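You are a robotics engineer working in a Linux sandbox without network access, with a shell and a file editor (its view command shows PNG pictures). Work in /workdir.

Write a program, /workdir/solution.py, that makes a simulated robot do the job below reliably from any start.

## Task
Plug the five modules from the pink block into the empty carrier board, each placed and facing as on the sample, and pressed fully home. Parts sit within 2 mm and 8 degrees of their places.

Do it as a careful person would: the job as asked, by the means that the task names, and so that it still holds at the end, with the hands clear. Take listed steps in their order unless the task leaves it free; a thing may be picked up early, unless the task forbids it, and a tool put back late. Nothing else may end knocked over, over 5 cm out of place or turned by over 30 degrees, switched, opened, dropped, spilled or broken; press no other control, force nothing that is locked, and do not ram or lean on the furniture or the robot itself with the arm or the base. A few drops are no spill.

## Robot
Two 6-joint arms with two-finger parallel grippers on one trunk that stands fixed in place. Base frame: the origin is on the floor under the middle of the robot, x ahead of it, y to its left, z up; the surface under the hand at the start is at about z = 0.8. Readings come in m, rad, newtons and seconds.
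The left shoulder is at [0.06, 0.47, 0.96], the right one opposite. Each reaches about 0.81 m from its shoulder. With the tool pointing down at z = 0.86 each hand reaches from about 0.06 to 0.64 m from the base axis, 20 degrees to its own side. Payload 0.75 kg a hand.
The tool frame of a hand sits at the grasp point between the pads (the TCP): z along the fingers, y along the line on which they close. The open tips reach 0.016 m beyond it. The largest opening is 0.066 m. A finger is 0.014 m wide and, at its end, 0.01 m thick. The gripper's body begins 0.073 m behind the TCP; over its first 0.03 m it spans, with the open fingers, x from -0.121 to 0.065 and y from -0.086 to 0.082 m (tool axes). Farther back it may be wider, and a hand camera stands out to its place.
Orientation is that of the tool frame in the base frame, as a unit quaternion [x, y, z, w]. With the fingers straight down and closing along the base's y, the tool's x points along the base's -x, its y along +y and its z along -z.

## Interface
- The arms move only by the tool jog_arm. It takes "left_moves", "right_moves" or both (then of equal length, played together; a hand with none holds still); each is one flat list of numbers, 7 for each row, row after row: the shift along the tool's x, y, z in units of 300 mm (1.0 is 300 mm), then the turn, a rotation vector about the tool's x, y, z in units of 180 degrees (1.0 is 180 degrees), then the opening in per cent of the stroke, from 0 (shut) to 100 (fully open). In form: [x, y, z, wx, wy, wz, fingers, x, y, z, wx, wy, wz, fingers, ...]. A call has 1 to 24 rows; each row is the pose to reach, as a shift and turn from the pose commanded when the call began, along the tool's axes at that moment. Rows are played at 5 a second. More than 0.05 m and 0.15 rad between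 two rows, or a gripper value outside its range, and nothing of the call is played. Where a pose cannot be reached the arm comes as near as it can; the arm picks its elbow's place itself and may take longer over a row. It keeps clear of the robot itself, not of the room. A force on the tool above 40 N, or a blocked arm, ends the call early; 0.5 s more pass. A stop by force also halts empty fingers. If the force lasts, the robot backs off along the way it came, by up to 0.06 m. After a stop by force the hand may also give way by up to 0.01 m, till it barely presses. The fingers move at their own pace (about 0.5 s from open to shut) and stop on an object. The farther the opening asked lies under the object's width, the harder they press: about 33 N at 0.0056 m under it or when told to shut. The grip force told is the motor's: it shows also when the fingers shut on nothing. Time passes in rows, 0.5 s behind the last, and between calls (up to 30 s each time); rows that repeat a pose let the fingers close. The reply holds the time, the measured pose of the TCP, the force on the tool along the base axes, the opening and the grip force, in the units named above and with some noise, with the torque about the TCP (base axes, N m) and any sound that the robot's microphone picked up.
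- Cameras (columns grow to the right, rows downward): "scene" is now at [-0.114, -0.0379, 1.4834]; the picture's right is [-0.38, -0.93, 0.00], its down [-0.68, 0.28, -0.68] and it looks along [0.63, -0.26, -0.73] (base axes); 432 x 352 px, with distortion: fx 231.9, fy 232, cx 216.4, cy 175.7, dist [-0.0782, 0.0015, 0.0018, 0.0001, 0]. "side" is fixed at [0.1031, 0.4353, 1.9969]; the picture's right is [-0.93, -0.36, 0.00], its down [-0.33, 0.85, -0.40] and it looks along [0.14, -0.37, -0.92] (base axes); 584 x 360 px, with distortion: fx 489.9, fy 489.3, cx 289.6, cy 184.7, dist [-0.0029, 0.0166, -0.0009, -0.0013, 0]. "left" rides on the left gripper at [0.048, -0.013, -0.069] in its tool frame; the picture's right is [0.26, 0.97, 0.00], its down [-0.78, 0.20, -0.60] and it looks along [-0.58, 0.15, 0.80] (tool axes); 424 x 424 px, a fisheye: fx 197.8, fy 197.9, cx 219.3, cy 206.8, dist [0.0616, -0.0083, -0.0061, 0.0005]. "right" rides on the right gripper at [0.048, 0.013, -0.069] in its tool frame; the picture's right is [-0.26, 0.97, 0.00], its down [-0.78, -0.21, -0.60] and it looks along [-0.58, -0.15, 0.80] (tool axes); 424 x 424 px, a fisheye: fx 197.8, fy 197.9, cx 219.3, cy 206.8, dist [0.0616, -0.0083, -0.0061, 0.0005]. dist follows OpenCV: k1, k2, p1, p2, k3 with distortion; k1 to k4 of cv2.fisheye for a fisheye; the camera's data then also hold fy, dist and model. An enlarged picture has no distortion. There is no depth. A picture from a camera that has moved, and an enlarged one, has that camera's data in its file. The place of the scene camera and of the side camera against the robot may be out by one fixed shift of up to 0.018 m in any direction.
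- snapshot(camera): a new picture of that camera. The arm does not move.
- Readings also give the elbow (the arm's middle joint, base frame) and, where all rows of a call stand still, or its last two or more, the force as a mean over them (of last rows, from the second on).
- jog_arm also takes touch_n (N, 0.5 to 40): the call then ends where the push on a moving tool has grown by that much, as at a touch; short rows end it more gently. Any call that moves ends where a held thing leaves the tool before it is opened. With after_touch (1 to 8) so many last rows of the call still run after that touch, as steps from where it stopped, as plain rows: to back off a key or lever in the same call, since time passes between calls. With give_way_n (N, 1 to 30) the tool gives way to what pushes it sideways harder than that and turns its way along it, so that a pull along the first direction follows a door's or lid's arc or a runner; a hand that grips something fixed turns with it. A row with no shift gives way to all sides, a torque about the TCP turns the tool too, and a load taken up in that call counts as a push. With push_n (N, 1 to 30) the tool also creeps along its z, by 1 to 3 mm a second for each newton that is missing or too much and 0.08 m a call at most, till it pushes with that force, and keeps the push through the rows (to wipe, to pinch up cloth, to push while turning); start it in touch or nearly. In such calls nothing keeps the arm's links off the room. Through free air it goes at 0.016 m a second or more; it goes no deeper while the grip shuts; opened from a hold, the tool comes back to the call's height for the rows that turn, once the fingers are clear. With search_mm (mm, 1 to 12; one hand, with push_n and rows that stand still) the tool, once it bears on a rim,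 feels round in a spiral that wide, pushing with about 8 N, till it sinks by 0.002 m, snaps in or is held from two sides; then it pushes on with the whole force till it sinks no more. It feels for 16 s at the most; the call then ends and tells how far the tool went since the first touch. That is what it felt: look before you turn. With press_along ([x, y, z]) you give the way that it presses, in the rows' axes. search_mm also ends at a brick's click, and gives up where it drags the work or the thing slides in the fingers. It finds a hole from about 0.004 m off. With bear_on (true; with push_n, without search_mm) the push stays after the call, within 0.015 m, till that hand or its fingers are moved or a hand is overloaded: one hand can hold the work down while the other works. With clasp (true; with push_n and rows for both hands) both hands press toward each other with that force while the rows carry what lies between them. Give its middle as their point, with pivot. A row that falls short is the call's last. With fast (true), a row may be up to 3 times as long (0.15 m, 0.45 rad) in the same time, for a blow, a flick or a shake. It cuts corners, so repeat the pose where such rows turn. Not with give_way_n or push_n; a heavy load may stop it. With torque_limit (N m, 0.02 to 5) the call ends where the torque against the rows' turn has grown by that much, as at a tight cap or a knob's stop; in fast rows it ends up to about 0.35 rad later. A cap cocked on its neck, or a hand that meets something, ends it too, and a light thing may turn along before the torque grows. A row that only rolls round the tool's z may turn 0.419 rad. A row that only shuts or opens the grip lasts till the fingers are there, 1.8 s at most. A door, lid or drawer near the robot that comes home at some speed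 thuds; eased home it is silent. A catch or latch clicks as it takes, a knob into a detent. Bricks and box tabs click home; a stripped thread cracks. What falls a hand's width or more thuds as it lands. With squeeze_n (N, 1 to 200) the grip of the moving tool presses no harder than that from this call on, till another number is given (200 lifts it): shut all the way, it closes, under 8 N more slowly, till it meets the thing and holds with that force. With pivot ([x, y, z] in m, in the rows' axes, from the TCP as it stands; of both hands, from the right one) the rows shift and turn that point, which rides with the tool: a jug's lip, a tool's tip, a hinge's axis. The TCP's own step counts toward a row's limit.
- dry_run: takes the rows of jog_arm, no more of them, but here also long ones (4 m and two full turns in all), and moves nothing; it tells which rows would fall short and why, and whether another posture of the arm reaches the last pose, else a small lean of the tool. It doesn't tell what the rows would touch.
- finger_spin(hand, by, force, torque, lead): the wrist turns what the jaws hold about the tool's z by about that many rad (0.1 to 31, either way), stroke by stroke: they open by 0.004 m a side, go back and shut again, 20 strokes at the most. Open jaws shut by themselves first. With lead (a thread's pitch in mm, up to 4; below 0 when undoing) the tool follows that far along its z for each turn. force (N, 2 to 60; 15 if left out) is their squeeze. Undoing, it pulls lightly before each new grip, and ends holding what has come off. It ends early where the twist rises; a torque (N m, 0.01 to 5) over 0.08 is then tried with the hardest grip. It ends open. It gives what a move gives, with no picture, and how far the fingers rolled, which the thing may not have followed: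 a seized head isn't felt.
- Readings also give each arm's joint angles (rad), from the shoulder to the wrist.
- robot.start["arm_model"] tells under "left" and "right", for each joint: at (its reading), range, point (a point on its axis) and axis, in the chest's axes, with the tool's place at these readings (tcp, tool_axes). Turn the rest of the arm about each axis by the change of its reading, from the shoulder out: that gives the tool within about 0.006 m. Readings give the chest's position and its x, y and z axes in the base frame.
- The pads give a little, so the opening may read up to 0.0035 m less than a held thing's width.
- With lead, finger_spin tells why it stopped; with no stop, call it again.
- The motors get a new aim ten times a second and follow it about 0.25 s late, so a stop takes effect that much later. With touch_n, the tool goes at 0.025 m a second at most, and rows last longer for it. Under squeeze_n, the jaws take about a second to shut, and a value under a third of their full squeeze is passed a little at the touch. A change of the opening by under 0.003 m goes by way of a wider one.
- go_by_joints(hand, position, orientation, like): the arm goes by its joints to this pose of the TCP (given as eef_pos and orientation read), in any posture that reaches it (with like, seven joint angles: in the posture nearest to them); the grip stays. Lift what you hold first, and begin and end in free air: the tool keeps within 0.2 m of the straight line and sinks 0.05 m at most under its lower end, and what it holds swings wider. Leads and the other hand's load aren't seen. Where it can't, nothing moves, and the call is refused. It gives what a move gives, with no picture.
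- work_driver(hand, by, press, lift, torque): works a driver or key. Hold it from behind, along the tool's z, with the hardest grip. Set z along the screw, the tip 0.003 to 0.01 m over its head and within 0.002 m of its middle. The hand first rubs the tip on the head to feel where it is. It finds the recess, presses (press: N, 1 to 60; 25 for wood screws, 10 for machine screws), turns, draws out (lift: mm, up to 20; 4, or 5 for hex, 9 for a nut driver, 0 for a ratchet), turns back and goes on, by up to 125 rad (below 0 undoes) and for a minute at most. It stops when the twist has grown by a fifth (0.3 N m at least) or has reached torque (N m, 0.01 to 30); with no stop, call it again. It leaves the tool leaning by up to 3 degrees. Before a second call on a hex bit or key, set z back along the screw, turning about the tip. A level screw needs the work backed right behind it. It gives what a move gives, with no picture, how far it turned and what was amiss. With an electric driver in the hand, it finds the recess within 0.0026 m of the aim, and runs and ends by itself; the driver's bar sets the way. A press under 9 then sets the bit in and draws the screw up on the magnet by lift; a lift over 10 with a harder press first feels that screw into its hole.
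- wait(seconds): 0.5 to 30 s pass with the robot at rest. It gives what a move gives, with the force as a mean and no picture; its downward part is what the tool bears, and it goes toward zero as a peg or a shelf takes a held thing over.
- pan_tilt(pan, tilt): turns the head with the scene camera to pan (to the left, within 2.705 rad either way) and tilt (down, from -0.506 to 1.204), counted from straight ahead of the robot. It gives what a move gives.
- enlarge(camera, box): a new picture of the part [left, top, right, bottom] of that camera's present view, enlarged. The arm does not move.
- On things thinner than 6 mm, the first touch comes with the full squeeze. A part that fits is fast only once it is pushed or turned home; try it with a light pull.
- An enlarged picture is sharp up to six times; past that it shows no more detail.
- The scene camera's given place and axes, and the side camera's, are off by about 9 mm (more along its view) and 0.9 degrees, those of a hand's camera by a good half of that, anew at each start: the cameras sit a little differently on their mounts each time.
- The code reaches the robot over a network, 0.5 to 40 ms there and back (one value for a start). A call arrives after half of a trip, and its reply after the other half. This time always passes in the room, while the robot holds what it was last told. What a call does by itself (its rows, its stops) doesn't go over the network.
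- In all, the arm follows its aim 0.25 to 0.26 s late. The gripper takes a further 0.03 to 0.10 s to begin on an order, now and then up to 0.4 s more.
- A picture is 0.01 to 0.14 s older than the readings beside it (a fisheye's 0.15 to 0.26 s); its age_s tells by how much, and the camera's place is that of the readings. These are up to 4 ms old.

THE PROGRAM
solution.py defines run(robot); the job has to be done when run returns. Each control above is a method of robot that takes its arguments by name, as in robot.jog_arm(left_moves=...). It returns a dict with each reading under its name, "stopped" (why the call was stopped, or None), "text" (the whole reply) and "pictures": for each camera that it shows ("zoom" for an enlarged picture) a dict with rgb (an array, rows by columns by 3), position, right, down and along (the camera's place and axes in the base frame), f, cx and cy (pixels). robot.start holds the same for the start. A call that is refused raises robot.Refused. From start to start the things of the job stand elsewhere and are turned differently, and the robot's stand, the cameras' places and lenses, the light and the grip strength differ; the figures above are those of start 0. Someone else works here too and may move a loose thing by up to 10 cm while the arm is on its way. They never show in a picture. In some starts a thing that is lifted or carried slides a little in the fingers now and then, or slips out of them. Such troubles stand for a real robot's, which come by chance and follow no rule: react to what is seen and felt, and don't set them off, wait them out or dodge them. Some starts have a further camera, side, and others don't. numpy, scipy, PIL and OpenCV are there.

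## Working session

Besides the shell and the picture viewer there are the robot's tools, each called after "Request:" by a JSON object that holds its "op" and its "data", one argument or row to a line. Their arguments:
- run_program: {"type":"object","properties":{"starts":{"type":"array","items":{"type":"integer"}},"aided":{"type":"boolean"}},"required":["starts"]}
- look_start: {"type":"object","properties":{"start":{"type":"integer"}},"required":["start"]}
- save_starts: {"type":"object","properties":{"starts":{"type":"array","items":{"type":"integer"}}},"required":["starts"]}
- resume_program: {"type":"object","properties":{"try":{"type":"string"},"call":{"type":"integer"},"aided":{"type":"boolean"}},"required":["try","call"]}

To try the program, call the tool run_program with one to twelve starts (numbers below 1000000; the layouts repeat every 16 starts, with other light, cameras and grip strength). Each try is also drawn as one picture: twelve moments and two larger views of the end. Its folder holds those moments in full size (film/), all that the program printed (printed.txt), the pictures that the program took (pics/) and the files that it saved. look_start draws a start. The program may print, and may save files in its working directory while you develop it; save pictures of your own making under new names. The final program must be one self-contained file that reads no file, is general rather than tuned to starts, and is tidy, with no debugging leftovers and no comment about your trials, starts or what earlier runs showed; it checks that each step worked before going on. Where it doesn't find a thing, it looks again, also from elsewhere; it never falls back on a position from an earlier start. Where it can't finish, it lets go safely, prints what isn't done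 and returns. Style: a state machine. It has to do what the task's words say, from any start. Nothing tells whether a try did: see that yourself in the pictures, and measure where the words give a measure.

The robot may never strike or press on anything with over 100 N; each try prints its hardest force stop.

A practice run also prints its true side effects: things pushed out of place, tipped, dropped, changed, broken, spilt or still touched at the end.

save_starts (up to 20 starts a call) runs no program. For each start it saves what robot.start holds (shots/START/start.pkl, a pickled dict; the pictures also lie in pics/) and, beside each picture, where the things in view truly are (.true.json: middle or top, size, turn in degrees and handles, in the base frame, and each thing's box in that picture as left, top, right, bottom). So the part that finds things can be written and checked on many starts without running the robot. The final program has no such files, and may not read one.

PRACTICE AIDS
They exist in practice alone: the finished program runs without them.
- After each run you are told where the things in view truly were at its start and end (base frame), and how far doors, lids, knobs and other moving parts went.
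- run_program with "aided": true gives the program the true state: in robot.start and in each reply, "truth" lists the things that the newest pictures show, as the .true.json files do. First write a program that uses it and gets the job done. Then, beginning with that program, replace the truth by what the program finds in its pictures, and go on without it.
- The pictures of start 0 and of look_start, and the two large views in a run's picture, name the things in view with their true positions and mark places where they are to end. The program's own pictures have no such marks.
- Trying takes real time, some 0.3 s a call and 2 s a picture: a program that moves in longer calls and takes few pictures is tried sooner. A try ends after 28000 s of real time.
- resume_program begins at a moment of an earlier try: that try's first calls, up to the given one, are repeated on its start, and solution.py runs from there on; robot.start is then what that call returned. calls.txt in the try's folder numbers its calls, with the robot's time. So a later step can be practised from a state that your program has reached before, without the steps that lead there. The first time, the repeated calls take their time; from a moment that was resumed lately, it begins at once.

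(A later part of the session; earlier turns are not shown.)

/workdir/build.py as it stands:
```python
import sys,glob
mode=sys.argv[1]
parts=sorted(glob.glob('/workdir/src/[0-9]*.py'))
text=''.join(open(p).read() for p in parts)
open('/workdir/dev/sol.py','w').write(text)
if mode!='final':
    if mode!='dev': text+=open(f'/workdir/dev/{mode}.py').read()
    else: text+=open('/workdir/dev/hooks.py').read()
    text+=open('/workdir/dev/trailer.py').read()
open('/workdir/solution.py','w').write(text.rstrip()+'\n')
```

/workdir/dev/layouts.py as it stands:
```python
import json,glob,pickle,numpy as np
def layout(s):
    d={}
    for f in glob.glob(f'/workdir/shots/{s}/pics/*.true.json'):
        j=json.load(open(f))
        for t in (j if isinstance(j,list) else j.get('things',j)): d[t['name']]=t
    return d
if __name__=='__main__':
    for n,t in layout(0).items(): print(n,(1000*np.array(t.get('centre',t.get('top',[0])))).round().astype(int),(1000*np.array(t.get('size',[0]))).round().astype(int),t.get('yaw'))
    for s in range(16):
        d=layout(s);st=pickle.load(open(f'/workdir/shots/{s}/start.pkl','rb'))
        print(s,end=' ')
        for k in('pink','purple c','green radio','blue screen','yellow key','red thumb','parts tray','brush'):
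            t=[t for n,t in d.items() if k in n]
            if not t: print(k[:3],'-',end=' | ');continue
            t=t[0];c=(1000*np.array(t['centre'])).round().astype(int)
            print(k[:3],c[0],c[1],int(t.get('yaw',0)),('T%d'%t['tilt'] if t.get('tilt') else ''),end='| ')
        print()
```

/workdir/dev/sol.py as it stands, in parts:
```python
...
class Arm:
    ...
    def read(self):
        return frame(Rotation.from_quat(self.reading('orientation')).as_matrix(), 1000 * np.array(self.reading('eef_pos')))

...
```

```bash
cd /workdir && cat src/30_arm.py
```

```text
# ---------------------------------------------------------------- the robot

DOWN = np.diag([-1.0, 1.0, -1.0])
FLANGE = np.array([[0.0, 0.0, 1.0], [0.0, 1.0, 0.0], [-1.0, 0.0, 0.0]])
FULL_GAP = 66.1
GRIPPER_BODY = np.array([(x, side * y, z) for side in (-1, 0, 1) for x, y, z in [
    (-110, 25, -95), (-121, 25, -119), (-70, 25, -80), (66, 25, -80), (55, 25, -68), (-25, 86, -73), (25, 86, -73)]], float)
JOINT_LOW = np.array([-2.9, -2.6, 0.42, -1.7, 0.35, -2.9])
JOINT_HIGH = np.array([2.9, -0.1, 2.6, 1.7, 2.1, 2.9])
JOINT_EASE = np.array([0.1, 0.1, 0.4, 0.2, 0.15, 0.1])      # the distance from a limit at which a joint works well
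USUAL_LEADS = np.array([[-0.003, -0.035, -0.014, 0, 0, 0],  # how far a joint's aim lies from it as it turns back
                        [0.003, -0.004, 0.001, 0, 0, 0]])   # and as it turns forward
FEEDBACK = np.array([0.7, 0.7, 0.5, 0.4, 0.3, 0.5])         # the share of each joint's lag made up for in a step


class Setback(Exception):
    """A step did not work out; the message says what was seen or felt."""


def pointing(yaw, lean=(0, 0)):
    """A tool pointing down, turned by the yaw, its wrist leaning by the given angles toward x and y."""
    return turn(np.cross(Z, (*lean, 0))) @ turn(Z * yaw) @ DOWN


class Body:
    """The robot's calls, its newest readings and the sounds it has heard."""

    def __init__(self, robot):
        self.robot, self.readings, self.sounds = robot, robot.start, []

    def call(self, name, **arguments):
        try:
            reply = getattr(self.robot, name)(**arguments)
        except self.robot.Refused as refusal:
            raise Setback(f'{name} was refused: {refusal}') from refusal
        if 'left_eef_pos' in reply:
            self.readings = reply
        if reply.get('heard'):
            self.sounds.append(str(reply['heard']))
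        return reply

    def enlarge(self, camera, lens, place, radius):
        """An enlarged picture of a ball round the place; lens is the camera's whole view, at its present pose."""
        along = unit(place - lens.eye)
        right = unit(np.cross(along, lens.pose[:3, 1]))
        a = np.linspace(0, 2 * math.pi, 16)[:, None]
        pixels = lens.project(place + radius * (np.cos(a) * right + np.sin(a) * np.cross(along, right)))
        low = np.clip(pixels.min(0), 0, lens.size - 40)
        high = np.clip(pixels.max(0) + 1, low + 30, lens.size)
        return View(self.call('enlarge', camera=camera, box=[int(v) for v in (*low, *high)])['pictures']['zoom'])


class Head:
    """The scene camera."""

    def __init__(self, body):
        self.body = body
        self.lens = View(body.readings['pictures']['scene'])

    def face(self, place):
        way = place - self.lens.eye
        self.body.call('pan_tilt', pan=math.atan2(way[1], way[0]), tilt=min(1.2, math.atan2(-way[2], norm(way[:2]))))
        self.body.call('wait', seconds=0.5)
        self.lens = View(self.body.call('snapshot', camera='scene')['pictures']['scene'])

    def look(self, place, radius):
        return self.body.enlarge('scene', self.lens, place, radius)


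class Arm:
    """One arm with its gripper and camera.

    The motors' readings differ from where the fingers truly are.  Poses named 'read' or 'aim' are
    in the readings' terms; all others are true poses, by way of the calibration in self.errors.
    """

    def __init__(self, body, hand):
        self.body, self.hand = body, hand
        start = body.readings
        model = start['arm_model'][hand]
        chest = frame(np.transpose(start['chest axes']), 1000 * np.array(start['chest position']))
        joints = apply(chest, 1000 * np.array([*model['point'], model['tcp']]))
        self.shoulder = joints[1]
        self.side = np.sign(self.shoulder[1])
        self.upper, self.fore, self.wrist = norm(np.diff(joints[[1, 3, 5, 7]], axis=0))
        self.errors = np.zeros(15)      # joint offsets, the tool's shift and turn, the arm's shift
        self.sightings = []
        self.aim = self.read()
        self.wanted = None              # the joint angles that the last steering step was to reach
        self.astray = True              # whether the robot's own aim is unknown, as at first and after a stop
        self.leads = USUAL_LEADS.copy()
        self.friction = 0.0             # the push that is read while the tool sinks freely
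        self.opening = self.gap
        self.lens = View(start['pictures'][hand])
        self.given_mount = inv(self.aim) @ self.lens.pose
        self.mount = self.given_mount

    # -- kinematics

    def chain(self, a):
        upper = turn(Z * a[0]) @ turn(Y * a[1])
        fore = upper @ turn(Y * a[2])
        hand = fore @ turn(X * a[3]) @ turn(Y * a[4]) @ turn(X * a[5])
        reach = self.upper * upper[:, 0] + self.fore * fore[:, 0] + self.wrist * hand[:, 0]
        return frame(hand @ FLANGE, self.shoulder + reach)

    def angles(self, T):
        """The joint angles for a pose, or for each of a stack of poses."""
        x, y, z = np.moveaxis(T[..., :3, 3] - self.wrist * T[..., :3, 2] - self.shoulder, -1, 0)
        cosine = (x * x + y * y + z * z - self.upper**2 - self.fore**2) / (2 * self.upper * self.fore)
        bend = np.arccos(np.clip(cosine, -1, math.cos(0.3)))
        waist = np.arctan2(y, x)
        shoulder = -np.arctan2(z, np.hypot(x, y)) - np.arctan2(self.fore * np.sin(bend), self.upper + self.fore * np.cos(bend))
        slope = shoulder + bend
        along = np.stack([np.cos(waist) * np.cos(slope), np.sin(waist) * np.cos(slope), -np.sin(slope)], -1)
        across = np.stack([-np.sin(waist), np.cos(waist), 0 * waist], -1)
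        R = np.stack([along, across, np.cross(along, across)], -2) @ T[..., :3, :3] @ FLANGE.T
        return np.stack([waist, shoulder, bend, np.arctan2(R[..., 1, 0], -R[..., 2, 0]),
                         np.arccos(np.clip(R[..., 0, 0], -1, 1)), np.arctan2(R[..., 0, 1], R[..., 0, 2])], -1)

    def true(self, read, errors=None):
        e = self.errors if errors is None else errors
        return shift(e[12:]) @ self.chain(self.angles(read) + e[:6]) @ frame(turn(e[9:12]), e[6:9])

    def joints_for(self, T):
        e = self.errors
        return self.angles(shift(-e[12:]) @ T @ inv(frame(turn(e[9:12]), e[6:9]))) - e[:6]

    def ease(self, T):
        """How well the arm reaches the pose: below 0 not at all, from 1 on with ease."""
        a = self.joints_for(T)
        return (np.minimum(a - JOINT_LOW, JOINT_HIGH - a) / JOINT_EASE).min(-1)

    def learn(self, view, seen, known):
        """Refine the calibration from a landmark that lies at the known pose and was seen at another."""
        self.sightings.append((self.angles(view.read), known @ inv(seen) @ view.tool))
        usual = np.repeat((0.02, 0.06, 1, 0.006, 20), 3)
        scatter = np.repeat((0.6, 0.003), 3)

        def misfit(x):
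            e = x * usual
            before, after = shift(e[12:]), frame(turn(e[9:12]), e[6:9])
            return np.concatenate([x, *(offset(before @ self.chain(a + e[:6]) @ after, tool) / scatter
                                        for a, tool in self.sightings)])
        self.errors = usual * least_squares(misfit, self.errors / usual, loss='soft_l1', f_scale=2, max_nfev=12).x

    # -- readings

    def reading(self, name):
        return self.body.readings[f'{self.hand}_{name}']

    def read(self):
        return frame(Rotation.from_quat(self.reading('orientation')).as_matrix(), 1000 * np.array(self.reading('eef_pos')))

    @property
    def tool(self):
        return self.true(self.read())

    @property
    def gap(self):
        return 1000 * self.reading('finger_gap')

    @property
    def push(self):
        """The upward force on the tool, with the joints' friction in it."""
        return self.reading('force')[2]

    def look(self, place, radius):
        self.lens.pose = self.tool @ self.mount
        view = self.body.enlarge(self.hand, self.lens, place, radius)
        view.read = view.pose @ inv(self.given_mount)
        view.tool = self.true(view.read)
        view.pose = view.tool @ self.mount
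        view.screens = [(finger_shape(self.gap, 75), view.tool)]
        return view

    def viewpoints(self, place, distances):
        """Poses in reach from which the camera sees the place between the open fingers, nearest first."""
        outward = unit((place - self.shoulder)[:2])
        eye, poses = self.mount[:3, 3], []
        for distance, through, lean, yaw in itertools.product(distances, (28, -10), (0, 15, 30), range(0, 360, 30)):
            R = pointing(yaw * DEG, -outward * lean * DEG)
            sight = unit((through, 0, TIP) - eye)
            if (R @ sight)[2] < -0.6:
                poses.append(frame(R, place - R @ (eye + distance * sight)))
        return [T for T in poses if T[2, 3] > TABLE + 90 and apply(T, GRIPPER_BODY)[:, 2].min() > TABLE + 110
                and T[0, 3] > 200 and self.ease(shift(Z * 30) @ T) > 0.6]

    # -- motion

    def play(self, aims, opening=None, **options):
        """Play rows of aims; a stop on the way raises a Setback."""
        self.opening = min(self.opening if opening is None else opening, FULL_GAP)
        for first in range(0, len(aims), 24):
            rows, origin = [], inv(self.aim)
            for aim in aims[first:first + 24]:
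                step = origin @ aim
                rows += [*step[:3, 3] / 300, *turn_of(step[:3, :3]) / math.pi, 100 * (self.opening / FULL_GAP)]
            reply = self.body.call('jog_arm', **{f'{self.hand}_moves': [float(v) for v in rows]}, **options)
            self.aim = aim
            if reply['stopped']:
                self.aim, self.wanted, self.astray = self.read(), None, True
                raise Setback(f'the {self.hand} arm stopped: {reply["stopped"]}')

    def path(self, A, B, stride=25):
        """Aims from A to B on a straight line, turning the way that the wrist can follow."""
        yaw = heading(A[:3, :3] @ DOWN)
        change = self.angles(B) - self.angles(A)
        sweep = change[0] - change[5]
        sweep += (heading(B[:3, :3] @ DOWN) - yaw - sweep + math.pi) % (2 * math.pi) - math.pi
        rotation = math.hypot(sweep, angle(A[:3, 2], B[:3, 2]))
        count = max(1, math.ceil(max(norm(B[:3, 3] - A[:3, 3]) / stride, rotation / 0.11)))
        return [frame(swing(Z, -(A + (B - A) * s)[:3, 2]) @ turn(Z * (yaw + sweep * s)) @ DOWN, (A + (B - A) * s)[:3, 3])
                for s in np.arange(1, count + 1) / count]

    def move(self, *poses, opening=None):
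        """Go through the poses on straight lines, each big joint's aim leading the way that it turns."""
        track = [self.read()]
        for T in poses:
            track += self.path(track[-1], self.chain(self.joints_for(T)))
        joints = self.angles(np.array(track))
        turning = np.diff(joints, axis=0)
        joints += np.where(np.vstack([turning[0], turning]) > 0, self.leads[1], self.leads[0])
        aims = self.path(self.aim, self.chain(joints[0]), 47) + [self.chain(a) for a in joints[1:]]
        self.wanted = None
        self.play(aims + aims[-1:], opening)
        lead = self.angles(self.aim) - self.angles(self.read())
        for joint, turned in enumerate(turning[-1, :3]):
            if abs(turned) > 0.012:
                self.leads[int(turned > 0), joint] += 0.4 * (lead[joint] - self.leads[int(turned > 0), joint])

    def travel(self, T, height, opening=None):
        """Go up, across with the tool at least that high over the table, and down to the pose."""
        here = self.tool
        top = max(TABLE + height, min(here[2, 3], T[2, 3]))
        corners = [shift(Z * (top - P[2, 3])) @ P for P in (here, T) if P[2, 3] < top - 3]
        self.move(*corners, T, opening=opening)

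    def park(self):
        T = frame(pointing(0), (330, self.side * 450, TABLE + 240))
        if norm(offset(self.tool, T)[:3]) > 60:
            self.travel(T, 130)

    def steer(self, T):
        """One short step toward the pose; each joint's aim leads by what friction has lately held back.

        The shoulder is slow to turn back, so the tool rather leans a little about its tip."""
        now, wanted = self.angles(self.read()), self.joints_for(T)
        if wanted[1] < now[1]:
            tip = shift(apply(T, Z * TIP))
            axis = unit(np.cross(Z, T[:3, 3] - self.shoulder))
            for_lean = lambda a: self.joints_for(tip @ frame(turn(axis * a)) @ inv(tip) @ T)
            lean = 0.01 * (now[1] - wanted[1]) / (for_lean(0.01)[1] - wanted[1])
            if abs(lean) < 1.2 * DEG:
                wanted = for_lean(lean)
        last = now if self.wanted is None else self.wanted
        lead = self.angles(self.aim) - last + FEEDBACK * (last - now)
        if wanted[1] > now[1] + 0.002:
            lead[1] = max(lead[1], self.leads[1, 1] - 0.002)
        if wanted[1] < now[1] - 0.003:
            lead[1] = min(lead[1], self.leads[0, 1] + 0.002)
        self.wanted = wanted
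        self.play(self.path(self.aim, self.chain(wanted + lead), 12))

    def height_over(self, T):
        return self.tool[2, 3] - T[2, 3]

    def lower(self, T, step):
        """Steer down the vertical through the pose until there or held up; gives the height that is left."""
        height, stalls = self.height_over(T), 0
        miss = offset(self.tool, T)
        if norm(miss[:2]) > 5 or norm(miss[3:]) > 2 * DEG:
            self.move(shift(Z * (height + 8)) @ T, shift(Z * height) @ T)
            height = self.height_over(T)
        while height > 0.6 and stalls < (2 if self.push > self.friction + 3.5 else 4):
            stride = min(2.0 if stalls else step, height)
            self.steer(shift(Z * (height - stride)) @ T)
            sunk, height = height - self.height_over(T), self.height_over(T)
            stalls = stalls + 1 if sunk < max(0.3, 0.2 * stride) else 0
            if sunk > 2.5 and sunk > 0.8 * stride:
                self.friction += 0.6 * (self.push - self.friction)
        return height

    def centre(self, T, within):
        """Steer until the tool is that near the vertical through the pose, or as near as it comes."""
        for _ in range(6):
            miss = offset(self.tool, T)
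            if norm(miss[:2]) < within and norm(miss[3:]) < 1.6 * DEG:
                return
            self.steer(shift(-Z * miss[2]) @ T)

    def grip(self, opening):
        """Move the fingers; first the aim goes where friction holds the joints, so the tool neither presses nor sinks."""
        self.wanted = None
        self.play(self.path(self.aim, self.chain(self.angles(self.read()) + 0.8 * self.leads.mean(0))))
        self.play([self.aim] * 3, opening)

    def back_off(self):
        """Rise clear of the table and, where need be, agree with the robot on the aim."""
        rise = TABLE + (110 if self.astray else 70) - self.tool[2, 3]
        if rise > 0:
            self.move(shift(Z * rise) @ self.tool)
        if self.astray:
            aim = self.read()
            self.body.call('go_by_joints', hand=self.hand, position=(aim[:3, 3] / 1000).tolist(),
                           orientation=Rotation.from_matrix(aim[:3, :3]).as_quat().tolist(),
                           like=list(self.reading('joint angles')))
            self.aim, self.astray = aim, False
```

```bash
cd /workdir && cat src/20_vision.py
```

```text
# ---------------------------------------------------------------- pictures

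class View:
    """A picture with its lens, the camera's pose, and what stands in the way: (shape, pose) pairs."""

    def __init__(self, picture):
        self.rgb = np.asarray(picture['rgb'], np.float32)
        self.size = np.array(self.rgb.shape[1::-1])
        self.focus = np.array([picture['f'], picture.get('fy', picture['f'])])
        self.centre = np.array([picture['cx'], picture['cy']])
        self.model, self.dist = picture.get('model'), picture.get('dist')
        u, _, vt = np.linalg.svd(np.array([picture['right'], picture['down'], picture['along']], float).T)
        self.pose = frame(u @ vt, 1000 * np.asarray(picture['position']))
        self.screens = []

    @property
    def eye(self):
        return self.pose[:3, 3]

    def project(self, points):
        local = (points - self.eye) @ self.pose[:3, :3]
        xy, z, k = local[..., :2], local[..., 2:], self.dist
        if self.model == 'fisheye':
            a = np.arctan2(norm(xy)[..., None], z)
            xy = unit(xy) * a * (1 + k[0] * a**2 + k[1] * a**4 + k[2] * a**6 + k[3] * a**8)
        else:
            xy = xy / np.maximum(z, 1.0)
            if k is not None:
                r2 = np.minimum((xy**2).sum(-1, keepdims=True), 2.5)
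                xy = xy * (1 + k[0] * r2 + k[1] * r2**2)
        return xy * self.focus + self.centre

    def shows(self, points, screens=()):
        """Which of these points lie in the picture with nothing known in front of them."""
        flat = points.reshape(-1, 3)
        pixels = self.project(flat)
        shown = np.all((pixels >= 3) & (pixels <= self.size - 4), axis=-1)
        for shape, pose in [*self.screens, *screens]:
            local = inv(pose)
            shown &= shape.cast(apply(local, self.eye), apply(local, flat))[0] < 0
        return shown.reshape(points.shape[:-1])

    def colours(self, points):
        """The picture laid onto a grid of points."""
        pixels = self.project(points)
        pitch = np.median(norm(np.diff(pixels, axis=1)))
        return sample(cv2.GaussianBlur(self.rgb, (0, 0), min(0.35 * pitch, 8) + 0.01), pixels)


def sample(image, pixels):
    pixels = pixels.astype(np.float32)
    return cv2.remap(image, pixels[..., 0], pixels[..., 1], cv2.INTER_LINEAR, borderMode=cv2.BORDER_REPLICATE)


def tone(rgb):
    """Brightness and two colour contrasts, with most of the shading taken out."""
    r, g, b = np.moveaxis(np.asarray(rgb, np.float32), -1, 0)
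    level = (r + g + b) / 3 + 30
    return np.stack([0.6 * np.log(level), (r - g) / 1.414 / level, (r + g - 2 * b) / 2.449 / level], -1)


def grain(tones):
    """The direction of the edges, whichever side is the brighter; glare leaves it much as it is."""
    dx, dy = cv2.Scharr(tones, -1, 1, 0) / 32, cv2.Scharr(tones, -1, 0, 1) / 32
    xx, yy, xy = (dx * dx).sum(-1), (dy * dy).sum(-1), (dx * dy).sum(-1)
    return np.stack([xx - yy, 2 * xy], -1) / (xx + yy + 0.05**2)[..., None]


# ---------------------------------------------------------------- finding a shape by its colours

def sketch(shape, T, size, scale, ground):
    """The shape at pose T in a camera's frame, drawn on a ground: (tones, the weight of each pixel)."""
    canvas = np.empty((2 * size, 2 * size, 4), np.uint8)
    canvas[:] = (*PAINT[ground], 0)
    eye = inv(T)[:3, 3]
    ends = np.cumsum([len(part[0]) for part in shape.parts])[:-1]
    corners = apply(T, shape.corners)
    pixels = np.split(((corners[:, :2] / corners[:, 2:] * 2 * scale + size - 0.5) * 16).astype(np.int32), ends)
    order = [(np.sign(eye[2]) * part[0][0, 2], -norm(part[0].mean(0) - eye), k) for k, part in enumerate(shape.parts)]
    for *_, k in sorted(order):
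        cv2.fillConvexPoly(canvas, cv2.convexHull(pixels[k]), (*shape.paint[k], 255), cv2.LINE_8, 4)
    canvas = cv2.resize(canvas, (size, size), interpolation=cv2.INTER_AREA)
    rim = np.ones((2 * (size // 14) + 1,) * 2, np.uint8)
    return tone(canvas[..., :3]), cv2.dilate(canvas[..., 3], rim).astype(np.float32) / 255


def correlate(image, sketches, weights):
    """The weighted correlation of every window of the image with every sketch."""
    count, size, _, channels = np.shape(sketches)
    windows = np.lib.stride_tricks.sliding_window_view(image - image.mean((0, 1)), (size, size), (0, 1))
    windows = windows.reshape(-1, channels, size * size)
    sketches = np.reshape(sketches, (count, -1, channels)).transpose(0, 2, 1)
    weights = np.reshape(weights, (count, -1))
    weights = weights / weights.sum(1, keepdims=True)
    sketches = sketches - (sketches * weights[:, None]).sum(2, keepdims=True)
    weighted = sketches * weights[:, None]
    spread = (windows**2).sum(1) @ weights.T - sum((windows[:, c] @ weights.T)**2 for c in range(channels))
    own = (weighted * sketches).sum((1, 2))
    products = windows.reshape(len(windows), -1) @ weighted.reshape(count, -1).T
    return products / np.sqrt(np.maximum(spread, 0.15 * own) * own)


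def match(view, shape, place, turns, span, size=28):
    """Slide sketches of the shape, its middle within span of the place, over the picture.

    Gives the best correlation and the pose for each of the turns."""
    distance = norm(place - view.eye)
    along = (place - view.eye) / distance
    right = unit(np.cross(along, Z + 1e-3 * X))
    camera = frame(np.c_[right, np.cross(along, right), along], view.eye)
    pitch = 2.2 * shape.radius / size
    slack = round(span / pitch)
    steps = (np.arange(size + 2 * slack) - (size - 1) / 2 - slack) * pitch
    points = apply(camera, grid(steps, steps, distance))
    tones, shown = tone(view.colours(points)), view.shows(points)
    tones[~shown] = np.median(tones[shown], axis=0) if shown.any() else 0
    border = np.median(np.vstack([tones[0], tones[-1], tones[:, 0], tones[:, -1]]), axis=0)
    grounds = ('wood', 'pink', 'white') if shape.radius < 50 else ('wood',)
    ground = min(grounds, key=lambda paint: norm((tone(PAINT[paint]) - border)[1:]))
    poses = [frame(R, place - R @ shape.middle) for R in turns]
    sketches, weights = zip(*(sketch(shape, inv(camera) @ T, size, distance / pitch, ground) for T in poses))
    by_grain = correlate(grain(tones) * shown[..., None], [grain(drawn) for drawn in sketches], weights)
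    scores = np.maximum((correlate(tones, sketches, weights) + by_grain) / 2, 0.8 * by_grain)
    found = []
    for T, column in zip(poses, scores.T):
        down, across = np.array(divmod(column.argmax(), 2 * slack + 1)) - slack
        found.append((float(column.max()), shift(camera[:3, :2] @ (across, down) * pitch) @ T))
    return found


def likeness(view, shape, T):
    """How well the picture's colours agree with the shape at this very pose, from -1 to 1."""
    return match(view, shape, apply(T, shape.middle), [T[:3, :3]], 0, size=56)[0][0]


def at_height(view, point, z):
    """The point moved along its line of sight to the height z."""
    return view.eye + (point - view.eye) * (z - view.eye[2]) / (point[2] - view.eye[2])


def painted(view, module, T):
    """The share of the module's bare board that shows the module's colour; the white of glare counts half."""
    points = grid(*np.outer(module.size, np.linspace(-0.45, 0.45, 14)), -PCB / 2).reshape(-1, 3)
    bare = (module.shape.cast(apply(inv(T), view.eye), points)[1] == 1) & view.shows(apply(T, points))
    light, *hue = tone(sample(view.rgb, view.project(apply(T, points))[None])[0]).T
    wanted = unit(tone(PAINT[module.colour])[1:])
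    along, across = wanted @ hue, np.abs((-wanted[1], wanted[0]) @ np.array(hue))
    glare = (np.hypot(*hue) < 0.17) & (light > tone((80, 80, 80))[0])
    return np.maximum(along > 0.08 + 0.8 * across, 0.5 * glare)[bare].mean() if bare.any() else 0


def spots(view, centre, span, count):
    """Places near the table where something of a module's size stands out from what is around it."""
    steps = np.arange(-span, span + 1, 3.0)
    points = grid(centre[0] + steps, centre[1] + steps, TABLE + PLUG_END)
    shown = view.shows(points)
    colours = view.colours(points)
    ground = cv2.medianBlur(colours.astype(np.uint8), 25)
    strength = np.clip(norm(tone(colours) - tone(ground)) - 0.06, 0, 0.15).astype(np.float32) * shown
    strength = cv2.GaussianBlur(strength, (0, 0), 3) - cv2.GaussianBlur(strength, (0, 0), 11)
    peaks = (strength == cv2.dilate(strength, np.ones((9, 9), np.uint8))) & (strength > 0.015)
    return points[peaks][np.argsort(-strength[peaks])[:count]]


# ---------------------------------------------------------------- fitting a shape to its edges

def outline(view, shape, T, screens):
    """The shape's edge points that should show: index, pixel, outward normal, paint inside and outside."""
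    eye = apply(inv(T), view.eye)
    rays = shape.points - eye
    index = np.flatnonzero((shape.face1 * rays).sum(1) * (shape.face2 * rays).sum(1) < 0)
    points, printed = shape.points[index], shape.owner[index] < 0
    out = unit(np.cross(shape.along[index], points - eye))
    out[(out * (shape.face1 + shape.face2)[index]).sum(1) < 0] *= -1
    pixel = out * norm(points - eye)[:, None] / view.focus[0]
    beyond = shape.cast(eye, points + 2 * pixel)[1]
    inside = shape.paint[shape.owner[index]]
    outside = np.where(beyond[:, None] >= 0, shape.paint[beyond], np.nan)
    shown = shape.cast(eye, points + 0.05 * out)[0] < 0.3
    shown[~printed] &= ~(np.abs(inside - outside).sum(1) < 60)[~printed]
    shown[printed] &= (outside.sum(1) > 400)[printed]
    shown[printed] &= shape.cast(eye, (points - 3 * pixel)[printed])[1] == beyond[printed]
    for side in (-1, 1):
        shown[shown] = view.shows(apply(T, (points + side * (0.6 * out + 2 * pixel))[shown]), screens)
    pixels = view.project(apply(T, points))
    tangent = unit(view.project(apply(T, points + 0.1 * shape.along[index])) - pixels)
    normal = np.c_[tangent[:, 1], -tangent[:, 0]]
    normal[((view.project(apply(T, points + pixel)) - pixels) * normal).sum(1) < 0] *= -1
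    return [a[shown] for a in (index, pixels, normal, inside, outside)]


def find_edges(view, pixels, normal, inside, outside, printed, reach):
    """The three likeliest edges across each outline point: their offsets in pixels and their strengths."""
    steps = np.arange(-reach - 3, reach + 3.01, 0.5)
    across = pixels[:, None] + steps[:, None] * normal[:, None]
    tangent = np.c_[-normal[:, 1], normal[:, 0]][:, None]
    profile = sum(sample(view.rgb, across + d * tangent) for d in (-1.5, -0.5, 0.5, 1.5)) / 4
    colour = {d: profile[:, 6 + d:len(steps) - 6 + d] for d in range(-5, 6)}
    inner, outer = (colour[-3] + colour[-4]) / 2, (colour[3] + colour[4]) / 2
    expected = tone(inside)[:, None] - np.where(np.isnan(outside[:, None]), tone(outer), tone(outside)[:, None])
    change = tone(inner) - tone(outer)
    contrast = np.maximum((change * unit(expected)).sum(-1), 0.6 * np.minimum(norm(change), 0.25))
    slope = ((colour[-1] - colour[1]) * unit(inner - outer)).sum(-1)
    strength = np.clip(contrast / 0.25, 0, 1) * np.clip(slope / 14, 0, 1)
    grey = {d: c[printed].mean(-1) for d, c in colour.items()}
    flank = np.minimum(grey[-5], grey[5])
    slope[printed] = (grey[-3] + grey[3]) / 2 - (grey[-1] + 2 * grey[0] + grey[1]) / 4
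    strength[printed] = np.clip((flank - grey[0]) / (0.12 * flank + 4), 0, 1)
    before, at, after = slope[:, :-2], slope[:, 1:-1], slope[:, 2:]
    strength = np.where((at >= before) & (at > after) & (strength[:, 1:-1] > 0.15), strength[:, 1:-1], 0)
    places = steps[7:-7] + 0.25 * np.clip((before - after) / np.minimum(before - 2 * at + after, -1e-6), -1, 1)
    best = np.argsort(-strength * (1 + 1e-4 * at), axis=1)[:, :3]
    return np.take_along_axis(places, best, 1), np.take_along_axis(strength, best, 1)


@dataclass
class Fit:
    pose: np.ndarray
    edges: float = 0.0      # the share of the outline that lies on edges in the picture
    doubt: float = 99.0     # mm, for one pixel of error in the edges
    colours: float = 0.0

    @property
    def score(self):
        return (self.edges + self.colours) / 2


CLOSING = (16, 10, 6, 3, 2)                     # how many pixels afar edges are sought, round after round
FREE = (20, 20, 20, 0.3, 0.3, 0.3)              # how far a fit may shift and turn from its start
LEVEL = (20, 20, 20, 0.002, 0.002, 0.3)
SLIDING = (5, 5, 0.7, 0.005, 0.005, 0.02)
NEAR = (10, 10, 10, 0.02, 0.02, 0.02)
FIXED = (1.5, 1.5, 0.5, 0.003, 0.003, 0.01)


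def fit_edges(view, shape, start, reaches=(12, 6, 3, 2), screens=(), leeway=FREE):
    """Move the shape from the start pose until its outline lies on the picture's edges."""
    T = start
    spring = np.diag(1 / np.square(leeway))
    for reach in reaches:
        index, pixels, normal, inside, outside = outline(view, shape, T, screens)
        if len(index) < 12:
            return Fit(T)
        places, strengths = find_edges(view, pixels, normal, inside, outside, shape.owner[index] < 0, reach)
        trust, rows = shape.trust[index], np.arange(len(index))
        for width in np.geomspace(reach, max(0.5, reach / 5), 5):
            points = apply(T, shape.points[index])
            now = view.project(points)
            miss = places - ((now - pixels) * normal).sum(1)[:, None]
            weight = strengths / (1 + (miss / width)**2)**2
            chosen = weight.argmax(1)
            miss, weight = miss[rows, chosen], weight[rows, chosen] * trust / max(width, 1)**2
            gradient = np.stack([((view.project(points + 0.01 * e) - now) * normal).sum(1) * 100 for e in (X, Y, Z)], 1)
            J = np.c_[gradient, np.cross(points - T[:3, 3], gradient)]
            H = J.T @ (J * weight[:, None]) + spring
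            T = moved(T, np.linalg.solve(H, J.T @ (weight * miss) - spring @ offset(start, T)))
    on_edge = (np.abs(miss) < 1.2) & (strengths[rows, chosen] > 0)
    variance = np.diag(np.linalg.inv(H)) @ np.repeat((1, 15**2), 3)
    return Fit(T, float(np.average(on_edge, weights=trust)), math.sqrt(variance))


def fit_whole(view, shape, start, reaches, leeway=FREE):
    """Fit the edges, then judge the colours too."""
    fit = fit_edges(view, shape, start, reaches, leeway=leeway)
    fit.colours = likeness(view, shape, fit.pose)
    return fit


def turns_of(tilts, step):
    """Rotations by each tilt (degrees) toward several sides, at headings a step (degrees) apart."""
    return [turn(Z * yaw * DEG) @ turn(np.array([math.cos(side), math.sin(side), 0]) * tilt * DEG)
            for tilt, sides in tilts for side in np.arange(sides) * 2 * math.pi / sides
            for yaw in range(0, 360, step)]


UPRIGHT = turns_of([(0, 1)], 10)
ROUGH = turns_of([(0, 1)], 20) + turns_of([(50, 2), (100, 2), (180, 1)], 30)
TIPPED = turns_of([(20, 4), (40, 4), (65, 4), (100, 8), (135, 4), (180, 1)], 15)


def fit_resting(view, shape, place, turns, span, tries=2, floor=TABLE):
    """Fit a shape that rests near the place in one of the given turns."""
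    guesses = []
    for _, T in sorted(match(view, shape, place, turns, span), key=lambda found: -found[0]):
        if len(guesses) < tries and all(norm(offset(T, other)[3:]) > 28 * DEG for other in guesses):
            middle = apply(T, shape.middle)
            guesses.append(shift(at_height(view, middle, floor + shape.height(T)) - middle) @ T)
    reach = min(16, max(4, round(0.1 * shape.radius * view.focus[0] / norm(place - view.eye))))
    fits = [fit_whole(view, shape, T, (reach, reach, max(3, reach // 2), 3, 2)) for T in guesses]
    return max(fits, key=lambda fit: fit.score)


def levelled(T):
    return frame(turn(Z * heading(T)), T[:3, 3])


def identify(view, module, place, span, floor, expected=None):
    """The module near the place, standing or tipped in any way; None if the picture does not show it."""
    shape = module.shape
    fit = fit_resting(view, shape, place, UPRIGHT, span, 3, floor)
    if expected is not None:
        fits = fit_whole(view, shape, expected, CLOSING), fit_resting(view, shape, place, [expected[:3, :3]], span, 1, floor)
        known = max(fits, key=lambda fit: fit.score)
        fit = known if known.score > fit.score - 0.03 else fit
    level = fit_whole(view, shape, levelled(fit.pose), (5, 3, 2), LEVEL)
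    if level.score > fit.score - 0.03:
        fit = level
    if fit.score < 0.75 or fit is not level:
        tipped = fit_resting(view, shape, place, TIPPED, span, 5, floor)
        if tipped.score > fit.score + 0.04:
            fit = tipped
    plausible = fit.edges > 0.68 and fit.colours > 0.28 and fit.score > 0.57
    return fit if plausible and painted(view, module, fit.pose) > 0.3 else None


def fit_fingers(view, fingers, tool):
    """Fit the dark fingers, whose place before the camera is only roughly known."""
    index, _, normal, *_ = outline(view, fingers, tool, ())
    points, normal = apply(tool, fingers.points[index[::3]]), normal[::3]
    light = np.log(cv2.GaussianBlur(view.rgb.max(-1), (0, 0), 3) + 30)
    shifts = np.array(list(itertools.product(np.arange(-15, 15.1, 1.5), repeat=3)))
    pixels = view.project(points + shifts[:, None])
    contrast = np.clip(sample(light, pixels + 5 * normal) - sample(light, pixels - 5 * normal), -1, 0.8)
    return fit_edges(view, fingers, shift(shifts[contrast.mean(1).argmax()]) @ tool, (12, 8, 4, 3, 2), leeway=NEAR)
```

```bash
cd /workdir && cat dev/hooks.py dev/trailer.py; echo ------; diff dev/hooks.py dev/drop.py; cat dev/brief.sh; cat dev/tp.py
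```

```text
# ---- dev hooks
import builtins as _b
_T=open('trace.txt','w')
def print(*a,**k):
    _b.print(*a,file=_T,flush=True)
    if a and isinstance(a[0],str) and a[0][:1].isalpha(): _b.print(*a)
def _D(x): return np.round(x/np.repeat((1,DEG),3),1)
def _wrap(owner,name,after):
    get=(lambda:owner[name]) if isinstance(owner,dict) else (lambda:getattr(owner,name))
    f=get()
    def g(*a,**k):
        r=f(*a,**k);after(r,*a,**k);return r
    if isinstance(owner,dict): owner[name]=g
    else: setattr(owner,name,g)
_J=[]
def _state(name):
    f=getattr(Job,name)
    def g(self):
        _J[:]=[self];m=self.move
        print('[%d t%.0f] %s %s'%(sum(n!='note' for n,*_ in _LOG)-1,self.body.readings['t'],name.upper(),m.module.colour if m else ''))
        r=f(self)
        if name in('plan','approach','align') and self.move and (name!='align' or self.move is not m):
            mv=self.move;G=mv.grasp['pose'];Q=self.destination();P=self.bench.loose.get(mv.module,Q)
            d=lambda T:'%d/%.2f'%(angle(T[:3,2],-Z)/DEG*np.sign(T[2,0]+1e-6),mv.arm.joints_for(T)[2])
            print('   move %s %s%s c%.1f g%.1f d%.1f %s>%s %s'%(mv.module.colour,mv.arm.hand[0].upper(),('Y' if abs(G[1,1])>.5 else 'X')+('plug' if mv.grasp['width'] not in mv.module.size else ''),mv.cost,mv.grasp['cost'],mv.grasp['depth'],d(P@G),d(Q@G),'' if mv.rest is None else 'REST%d'%(angle(mv.rest[:3,2],Z)/DEG)))
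        if name=='grasp': print('   gap',self.move.arm.gap-self.move.grasp['width'],'held',_D(offset(inv(self.move.grasp['pose']),self.held)))
        if name=='align': print('   held',_D(offset(inv(m.grasp['pose']),self.held)),'goal',_D(offset(self.destination()@inv(self.held),self.goal)) if r is not State.CARRY else '')
        if name=='survey': print('   ',[(T[:2,3].round(),round(heading(T)/DEG,1)) for T in(self.bench.carrier,self.bench.sample,self.bench.block)])
        if name=='read_sample': print('   ',list(self.bench.facing.values()))
        return r
    setattr(Job,name,g)
for _s in State:
    if _s is not State.DONE:_state(_s.value)
def _who(n=2): return [x.function for x in _ins.stack(0)[n:n+6]]
def _fit(r,view,shape,*a,**k):
    w=[x for x in _who(3) if x!='g']
    if w[0] in('fit_whole',) : return
    _show(r,view,shape,w[0])
def _show(r,view,shape,who):
    name={id(BOARD):'board',id(SAMPLE):'sample',id(BLOCK):'block',id(TRAY):'tray',**{id(m.shape):m.colour for m in MODULES}}.get(id(shape),'fingers')
    note('fit',who=who,name=name,pose=r.pose,cam=view.pose,screens=[T for _,T in view.screens],edges=r.edges,colours=r.colours,gap=_J[0].move.arm.gap if _J[0].move else 0)
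    print('     fit %s %s e%.2f c%.2f d%.2f'%(who,name,r.edges,r.colours,r.doubt),r.pose[:3,3].round(1),'yaw %.1f tilt %.1f'%(heading(r.pose)/DEG,angle(r.pose[:3,2],Z)/DEG))
_wrap(globals(),'fit_edges',_fit)
_wrap(globals(),'fit_resting',lambda r,view,shape,*a,**k:None if 'identify' in _who(3)[:2] else _show(r,view,shape,'rest'))
_wrap(globals(),'identify',lambda r,view,m,place,*a:_show(r,view,m.shape,'identify') if r else (note('nofit',name=m.colour,place=place,cam=view.pose,args=a),print('     no',m.colour,place.round())))
_wrap(Job,'sits_home',lambda r,*a:print('     sits_home',a[2].colour,r))
def _steer(r,arm,T):
    j=_J[0];w=_who(3)
    if 'plug_in' in w or 'set_down' in w: print('       ',_D(offset(j.goal,arm.tool))[:3],arm.push,j.body.readings.get('heard') or '')
    elif 'grasp' in w: print('       ',_D(offset(j.bench.loose[j.move.module]@j.move.grasp['pose'],arm.tool))[:3],arm.push)
_wrap(Arm,'steer',_steer)

# ---- dev logging (not in the final file)
import pickle as _pk, time as _time, traceback as _tb, inspect as _ins
np.set_printoptions(precision=2, suppress=True, linewidth=200)
_LOG = []
class _Spy:
    def __init__(s, robot): s._r = robot; s.start = robot.start; s.Refused = robot.Refused; _LOG.append(('start', {}, robot.start, ''))
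    def __getattr__(s, name):
        def f(**k):
            r = getattr(s._r, name)(**k)
            _LOG.append((name, k, r, '<'.join(x.function for x in _ins.stack(0)[2:7]))); return r
        return f
def note(kind, **k): _LOG.append(('note', k, {}, kind))
_run = run
def run(robot):
    t = _time.time(); c = _time.process_time()
    try: _run(_Spy(robot))
    except Exception: _tb.print_exc(file=__import__('sys').stdout)
    finally:
        _pk.dump(_LOG, open('log.pkl', 'wb'))
        print('wall %.0f cpu %.0f pictures %d' % (_time.time() - t, _time.process_time() - c, sum(n in ('enlarge', 'snapshot') for n, *_ in _LOG)))
------
26c26
<             print('   move %s %s%s c%.1f g%.1f d%.1f %s>%s %s'%(mv.module.colour,mv.arm.hand[0].upper(),('Y' if abs(G[1,1])>.5 else 'X')+('plug' if mv.grasp['width'] not in mv.module.size else ''),mv.cost,mv.grasp['cost'],mv.grasp['depth'],d(P@G),d(Q@G),'' if mv.rest is None else 'REST%d'%(angle(mv.rest[:3,2],Z)/DEG)))
---
>             print('   move %s %s%s c%.1f g%.1f d%.1f %s>%s %s'%(mv.module.colour,mv.arm.hand[0].upper(),'Y' if abs(G[1,1])>.5 else 'X',mv.cost,mv.grasp['cost'],mv.grasp['depth'],d(P@G),d(Q@G),'' if mv.rest is None else 'REST%d'%(angle(mv.rest[:3,2],Z)/DEG)))
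52a53,70
> 
> # ---- injected drops
> _carry=Job.carry
> def _dropping(self):
>     if not hasattr(self,'rng'): self.rng=np.random.default_rng(int(abs(self.bench.carrier[0,3])*1000));self.drops=0
>     if self.drops<3 and self.misses==0 and self.rng.random()<0.55:
>         self.drops+=1;arm=self.move.arm;f=self.rng.choice([0.1,0.4,0.7,0.85,1.0])
>         real=arm.play
>         def cut(aims,opening=None,**k):
>             arm.play=real;del arm.play
>             real(aims[:max(2,int(len(aims)*f))],opening)
>             print('drop injected at',f,self.move.module.colour,(arm.tool@self.held)[:3,3].round())
>             real([arm.aim]*3,FULL_GAP);real([arm.aim]*3,0)
>             arm.aim,arm.wanted,arm.astray=arm.read(),None,True
>             raise Setback('injected')
>         arm.play=cut
>     return _carry(self)
> Job.carry=_dropping
#!/bin/bash
# brief.sh RUN : moves and setbacks
for r in "$@"; do f=/workdir/runs/$r/trace.txt; [ -f $f ] || f=/workdir/runs/$r/printed.txt
echo "== $r"; awk '/^\[/{s=$1" "$2" "$3} /^   move/{if(s~/PLAN/)print s,$0} /^[a-zA-Z]/{print s,"!!",$0}' $f | cut -c1-150; done
from dbg import *
from layouts import layout
import sys
def bench_of(s):
    d=layout(s);b=Bench();c=1000*np.array(d['pink antistatic block']['centre']);R=turn(-Z*np.pi/2)
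    if s==13:c[0]=428
    if s==15:c[:2]=378,-16
    b.carrier=frame(R,(c[0]-6,c[1]+146,812));b.sample=shift((0,170,0))@b.carrier
    t=d['pink antistatic block'];b.block=frame(turn(Z*t['yaw']*DEG),(*1000*np.array(t['centre'][:2]),809))
    for m in MODULES:
        t=[t for n,t in d.items() if m.name in n and 'module' in n][0];b.facing[m]=0
        R=turn(Z*t['yaw']*DEG)@turn(X*t.get('tilt',0)*DEG);z=1000*t['foot_top_z'][0]+m.shape.height(R)
        b.loose[m]=frame(R,np.array([*1000*np.array(t['centre'][:2]),z])-R@m.shape.middle)
    return b
def describe(mv,b):
    G=mv.grasp['pose'];P=b.loose[mv.module];Q=b.seat(mv.module) if mv.rest is None else b.block@mv.rest
    ax='Y' if abs(G[1,1])>.5 else 'X';f=lambda T:'%d/%.2f'%(angle(T[:3,2],-Z)/DEG*np.sign(T[2,0]+1e-6),mv.arm.joints_for(T)[2])
    return '%s %s%s c%.1f g%.1f %s>%s %s'%(mv.module.colour[:3],mv.arm.hand[0].upper(),ax,mv.cost,mv.grasp['cost'],f(P@G),f(Q@G),'' if mv.rest is None else 'REST%d'%(angle(mv.rest[:3,2],Z)/DEG))
if __name__=='__main__':
  for s in (map(int,sys.argv[1:]) if sys.argv[1:] else range(16)):
    class R:start=pickle.load(open(f'/workdir/shots/{s}/start.pkl','rb'))
    body=Body(R);arms=[Arm(body,h) for h in('left','right')];b=bench_of(s);out=[];t0=time.time()
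    job=Job(R);job.bench=b
    for k in range(14):
        if not b.loose:break
        if job.plan() is not State.APPROACH:out.append('STUCK');break
        mv=job.move;out.append(describe(mv,b))
        if mv.rest is None: del b.loose[mv.module];b.mounted[mv.module]=mv.module.seat()
        else:
            P=b.block@mv.rest
            if 10<angle(P[:3,2],Z)/DEG<20:P=frame(turn(Z*heading(P)),(*P[:2,3],821))
            b.loose[mv.module]=P
    print(s,'%.0fs'%(time.time()-t0),' | '.join(out),flush=True)
```

```bash
cd /workdir && python3 - <<'E'
s=open('dev/drop.py').read()
open('dev/inject.py','w').write(s[s.index('\n# ---- injected drops'):])
b=open('build.py').read()
b=b.replace("""    if mode!='dev': text+=open(f'/workdir/dev/{mode}.py').read()
    else: text+=open('/workdir/dev/hooks.py').read()
""","""    text+=open('/workdir/dev/hooks.py').read()
    if mode=='drop': text+=open('/workdir/dev/inject.py').read()
""")
open('build.py','w').write(b)
E
python3 build.py dev && cd dev && (timeout 550 python3 tp.py 0 1 2 3 4 5 6 7 > /tmp/a.txt & timeout 550 python3 tp.py 8 9 10 11 12 13 14 15 > /tmp/b.txt; wait; cat /tmp/a.txt /tmp/b.txt)
```

```text
0 11s blu LY c3.0 g1.5 0/0.96>0/1.24  | yel RY c1.7 g0.0 18/0.82>18/1.00  | pur RY c5.7 g0.0 0/1.76>0/1.03 REST0 | pur LY c0.7 g0.0 -12/0.88>-12/1.34  | gre RY c5.9 g0.0 24/1.48>24/0.89  | red RY c5.7 g0.0 29/1.28>29/0.67 
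plan: the keypad module is out of reach
1 3s blu LY c3.0 g1.5 0/1.58>0/1.76  | pur LY c0.0 g0.0 0/0.87>0/1.69  | gre LX c1.0 g1.0 0/1.15>0/1.49  | red LY c0.7 g0.0 -12/0.90>-12/1.77  | STUCK
2 37s blu LY c6.7 g2.2 12/1.07>12/1.29  | gre LX c1.0 g1.0 0/1.41>0/1.10  | yel RY c2.9 g0.0 24/1.64>24/0.82  | pur RY c6.2 g0.0 12/0.74>11/0.94 REST0 | pur LY c0.0 g0.0 0/0.87>0/1.36  | red RY c5.2 g0.0 -6/1.58>-6/0.87 REST0 | red LY c0.0 g0.0 0/0.87>0/1.60 
3 3s blu RY c1.4 g0.0 6/0.76>6/1.05  | yel RY c0.0 g0.0 0/1.92>0/1.17  | pur RY c0.7 g0.0 11/0.90>12/0.85  | gre RX c1.0 g1.0 0/0.99>0/0.95  | red RY c0.5 g0.0 6/2.06>6/0.77 
4 34s blu LX c6.7 g2.5 -6/0.68>-6/0.92  | pur RX c9.8 g1.0 -12/1.70>-12/0.90 REST0 | pur LY c3.1 g0.0 -24/0.78>-24/1.04  | gre RX c12.0 g1.0 -12/0.74>-12/0.90 REST0 | gre LY c4.8 g0.0 -24/0.78>-24/0.77  | red LY c12.3 g2.0 -36/0.51>-36/1.46  | yel RY c17.1 g0.0 -29/0.55>-29/0.66 REST0 | yel LY c3.5 g0.0 24/0.72>24/1.02 
5 19s blu LY c0.0 g0.0 0/0.86>0/1.39  | yel LY c0.0 g0.0 0/1.36>0/1.18  | red LY c0.0 g0.0 0/0.91>0/1.57  | pur RY c3.8 g0.0 24/1.67>24/0.70  | gre RY c6.9 g0.0 -12/0.82>-12/1.34 REST0 | gre LX c1.2 g1.0 -6/0.89>-6/0.97 
6 25s blu RX c3.8 g2.0 -6/1.56>-6/0.80  | pur RY c2.4 g0.0 18/1.65>18/0.71  | gre RY c5.1 g1.5 0/1.51>0/0.68  | red RY c7.4 g0.0 -12/0.85>-12/1.12 REST0 | red RY c1.6 g0.0 18/1.52>18/0.84  | yel LY c17.3 g1.2 -24/1.04>-39/0.66 REST14 | yel RY c0.0 g0.0 0/1.29>0/0.97 
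7 21s blu RY c0.7 g0.0 12/1.78>12/0.89  | yel RY c0.0 g0.0 0/1.91>0/0.90  | pur LY c1.8 g1.0 6/0.77>6/0.77  | red RY c2.2 g0.0 -18/1.05>-18/0.73  | gre LY c9.6 g0.0 -24/0.89>-24/0.88 REST0 | gre RX c1.7 g1.0 -6/1.17>-6/0.75 
8 45s blu LY c0.0 g0.0 0/1.02>0/1.05  | gre RY c6.4 g0.0 29/2.02>29/0.74  | pur RY c7.8 g0.0 -12/0.76>-12/0.85 REST0 | pur LY c1.8 g0.0 -18/0.79>-18/1.21  | yel LY c9.0 g0.0 -17/0.75>-18/0.79 REST0 | yel RY c1.9 g0.0 18/0.87>18/0.77  | red RY c6.7 g0.0 0/1.50>0/0.81 REST0 | red LY c1.6 g0.0 -18/0.85>-18/1.48 
9 63s blu RY c9.7 g1.5 0/1.28>0/0.81 REST0 | blu LY c1.6 g0.0 -18/0.85>-18/1.33  | gre RY c6.4 g0.0 29/1.12>29/0.74  | yel LX c12.0 g1.0 -24/0.84>-24/0.80 REST0 | yel LY c3.0 g0.0 -18/0.66>-18/1.15  | pur RY c18.7 g0.5 -36/0.47>-36/0.88 REST0 | pur LY c1.8 g0.0 -18/0.79>-18/1.21  | red RX c22.5 g1.0 -29/1.24>31/1.08 REST41 | red RX c9.8 g1.0 22/1.07>-18/1.24 REST0 | red LY c1.6 g0.0 -18/0.85>-18/0.95 
10 20s blu LY c0.9 g0.0 12/0.79>12/1.27  | pur LY c0.0 g0.0 0/0.84>0/1.36  | gre LX c2.5 g1.0 0/1.25>0/1.11  | yel RY c2.9 g0.0 24/0.99>24/0.82  | red RY c6.5 g0.0 12/0.71>12/1.00 REST0 | red LY c0.0 g0.0 0/0.87>0/1.60 
11 9s blu LY c1.1 g0.0 -11/0.75>-12/1.37  | gre LX c1.1 g1.0 0/1.38>0/0.82  | pur LY c3.8 g0.0 24/0.76>24/0.71  | yel LY c5.4 g0.0 -29/0.68>-29/1.43  | red LX c17.1 g4.0 -36/0.46>-36/1.85 
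12 4s blu LY c0.0 g0.0 0/1.33>0/1.76  | yel LY c0.0 g0.0 0/1.22>0/1.61  | gre LY c1.9 g0.0 0/1.71>0/1.49  | pur LX c3.1 g1.0 -18/0.73>-18/1.89  | red LX c6.5 g3.5 0/1.31>0/1.90 
13 18s blu LX c5.6 g2.5 -6/0.83>-6/1.35  | pur LY c0.0 g0.0 0/0.92>0/1.15  | gre LX c1.0 g1.0 0/1.09>0/0.86  | yel RY c5.1 g0.0 30/1.44>29/0.72  | red RY c16.1 g0.5 -36/0.54>-36/0.92 REST0 | red LY c0.7 g0.0 -12/0.90>-12/1.56 
14 50s red LX c5.6 g2.5 -18/0.86>-18/1.48  | gre LX c1.8 g1.0 -12/1.05>-12/0.81  | blu RY c11.8 g0.0 -29/0.72>-29/0.88 REST0 | blu LY c1.8 g0.0 -18/0.79>-18/1.33  | yel LY c4.9 g0.0 -29/0.73>-29/1.32  | pur RY c6.7 g0.0 0/1.33>0/0.81 REST0 | pur LY c1.6 g0.0 -18/0.85>-18/1.21 
15 45s blu RX c6.9 g1.0 11/1.02>12/1.11 REST0 | blu LY c0.2 g0.0 -6/0.88>-6/1.36  | gre LX c1.2 g1.0 -6/1.49>-6/1.19  | red LY c1.2 g1.0 -6/0.83>-6/1.67  | pur RY c5.2 g0.0 0/1.69>0/0.86 REST0 | pur LY c0.2 g0.0 -6/0.88>-6/1.43  | yel LX c38.0 g6.5 26/1.36>-12/0.94 REST0 | yel LY c0.0 g0.0 0/0.89>0/1.26 
```

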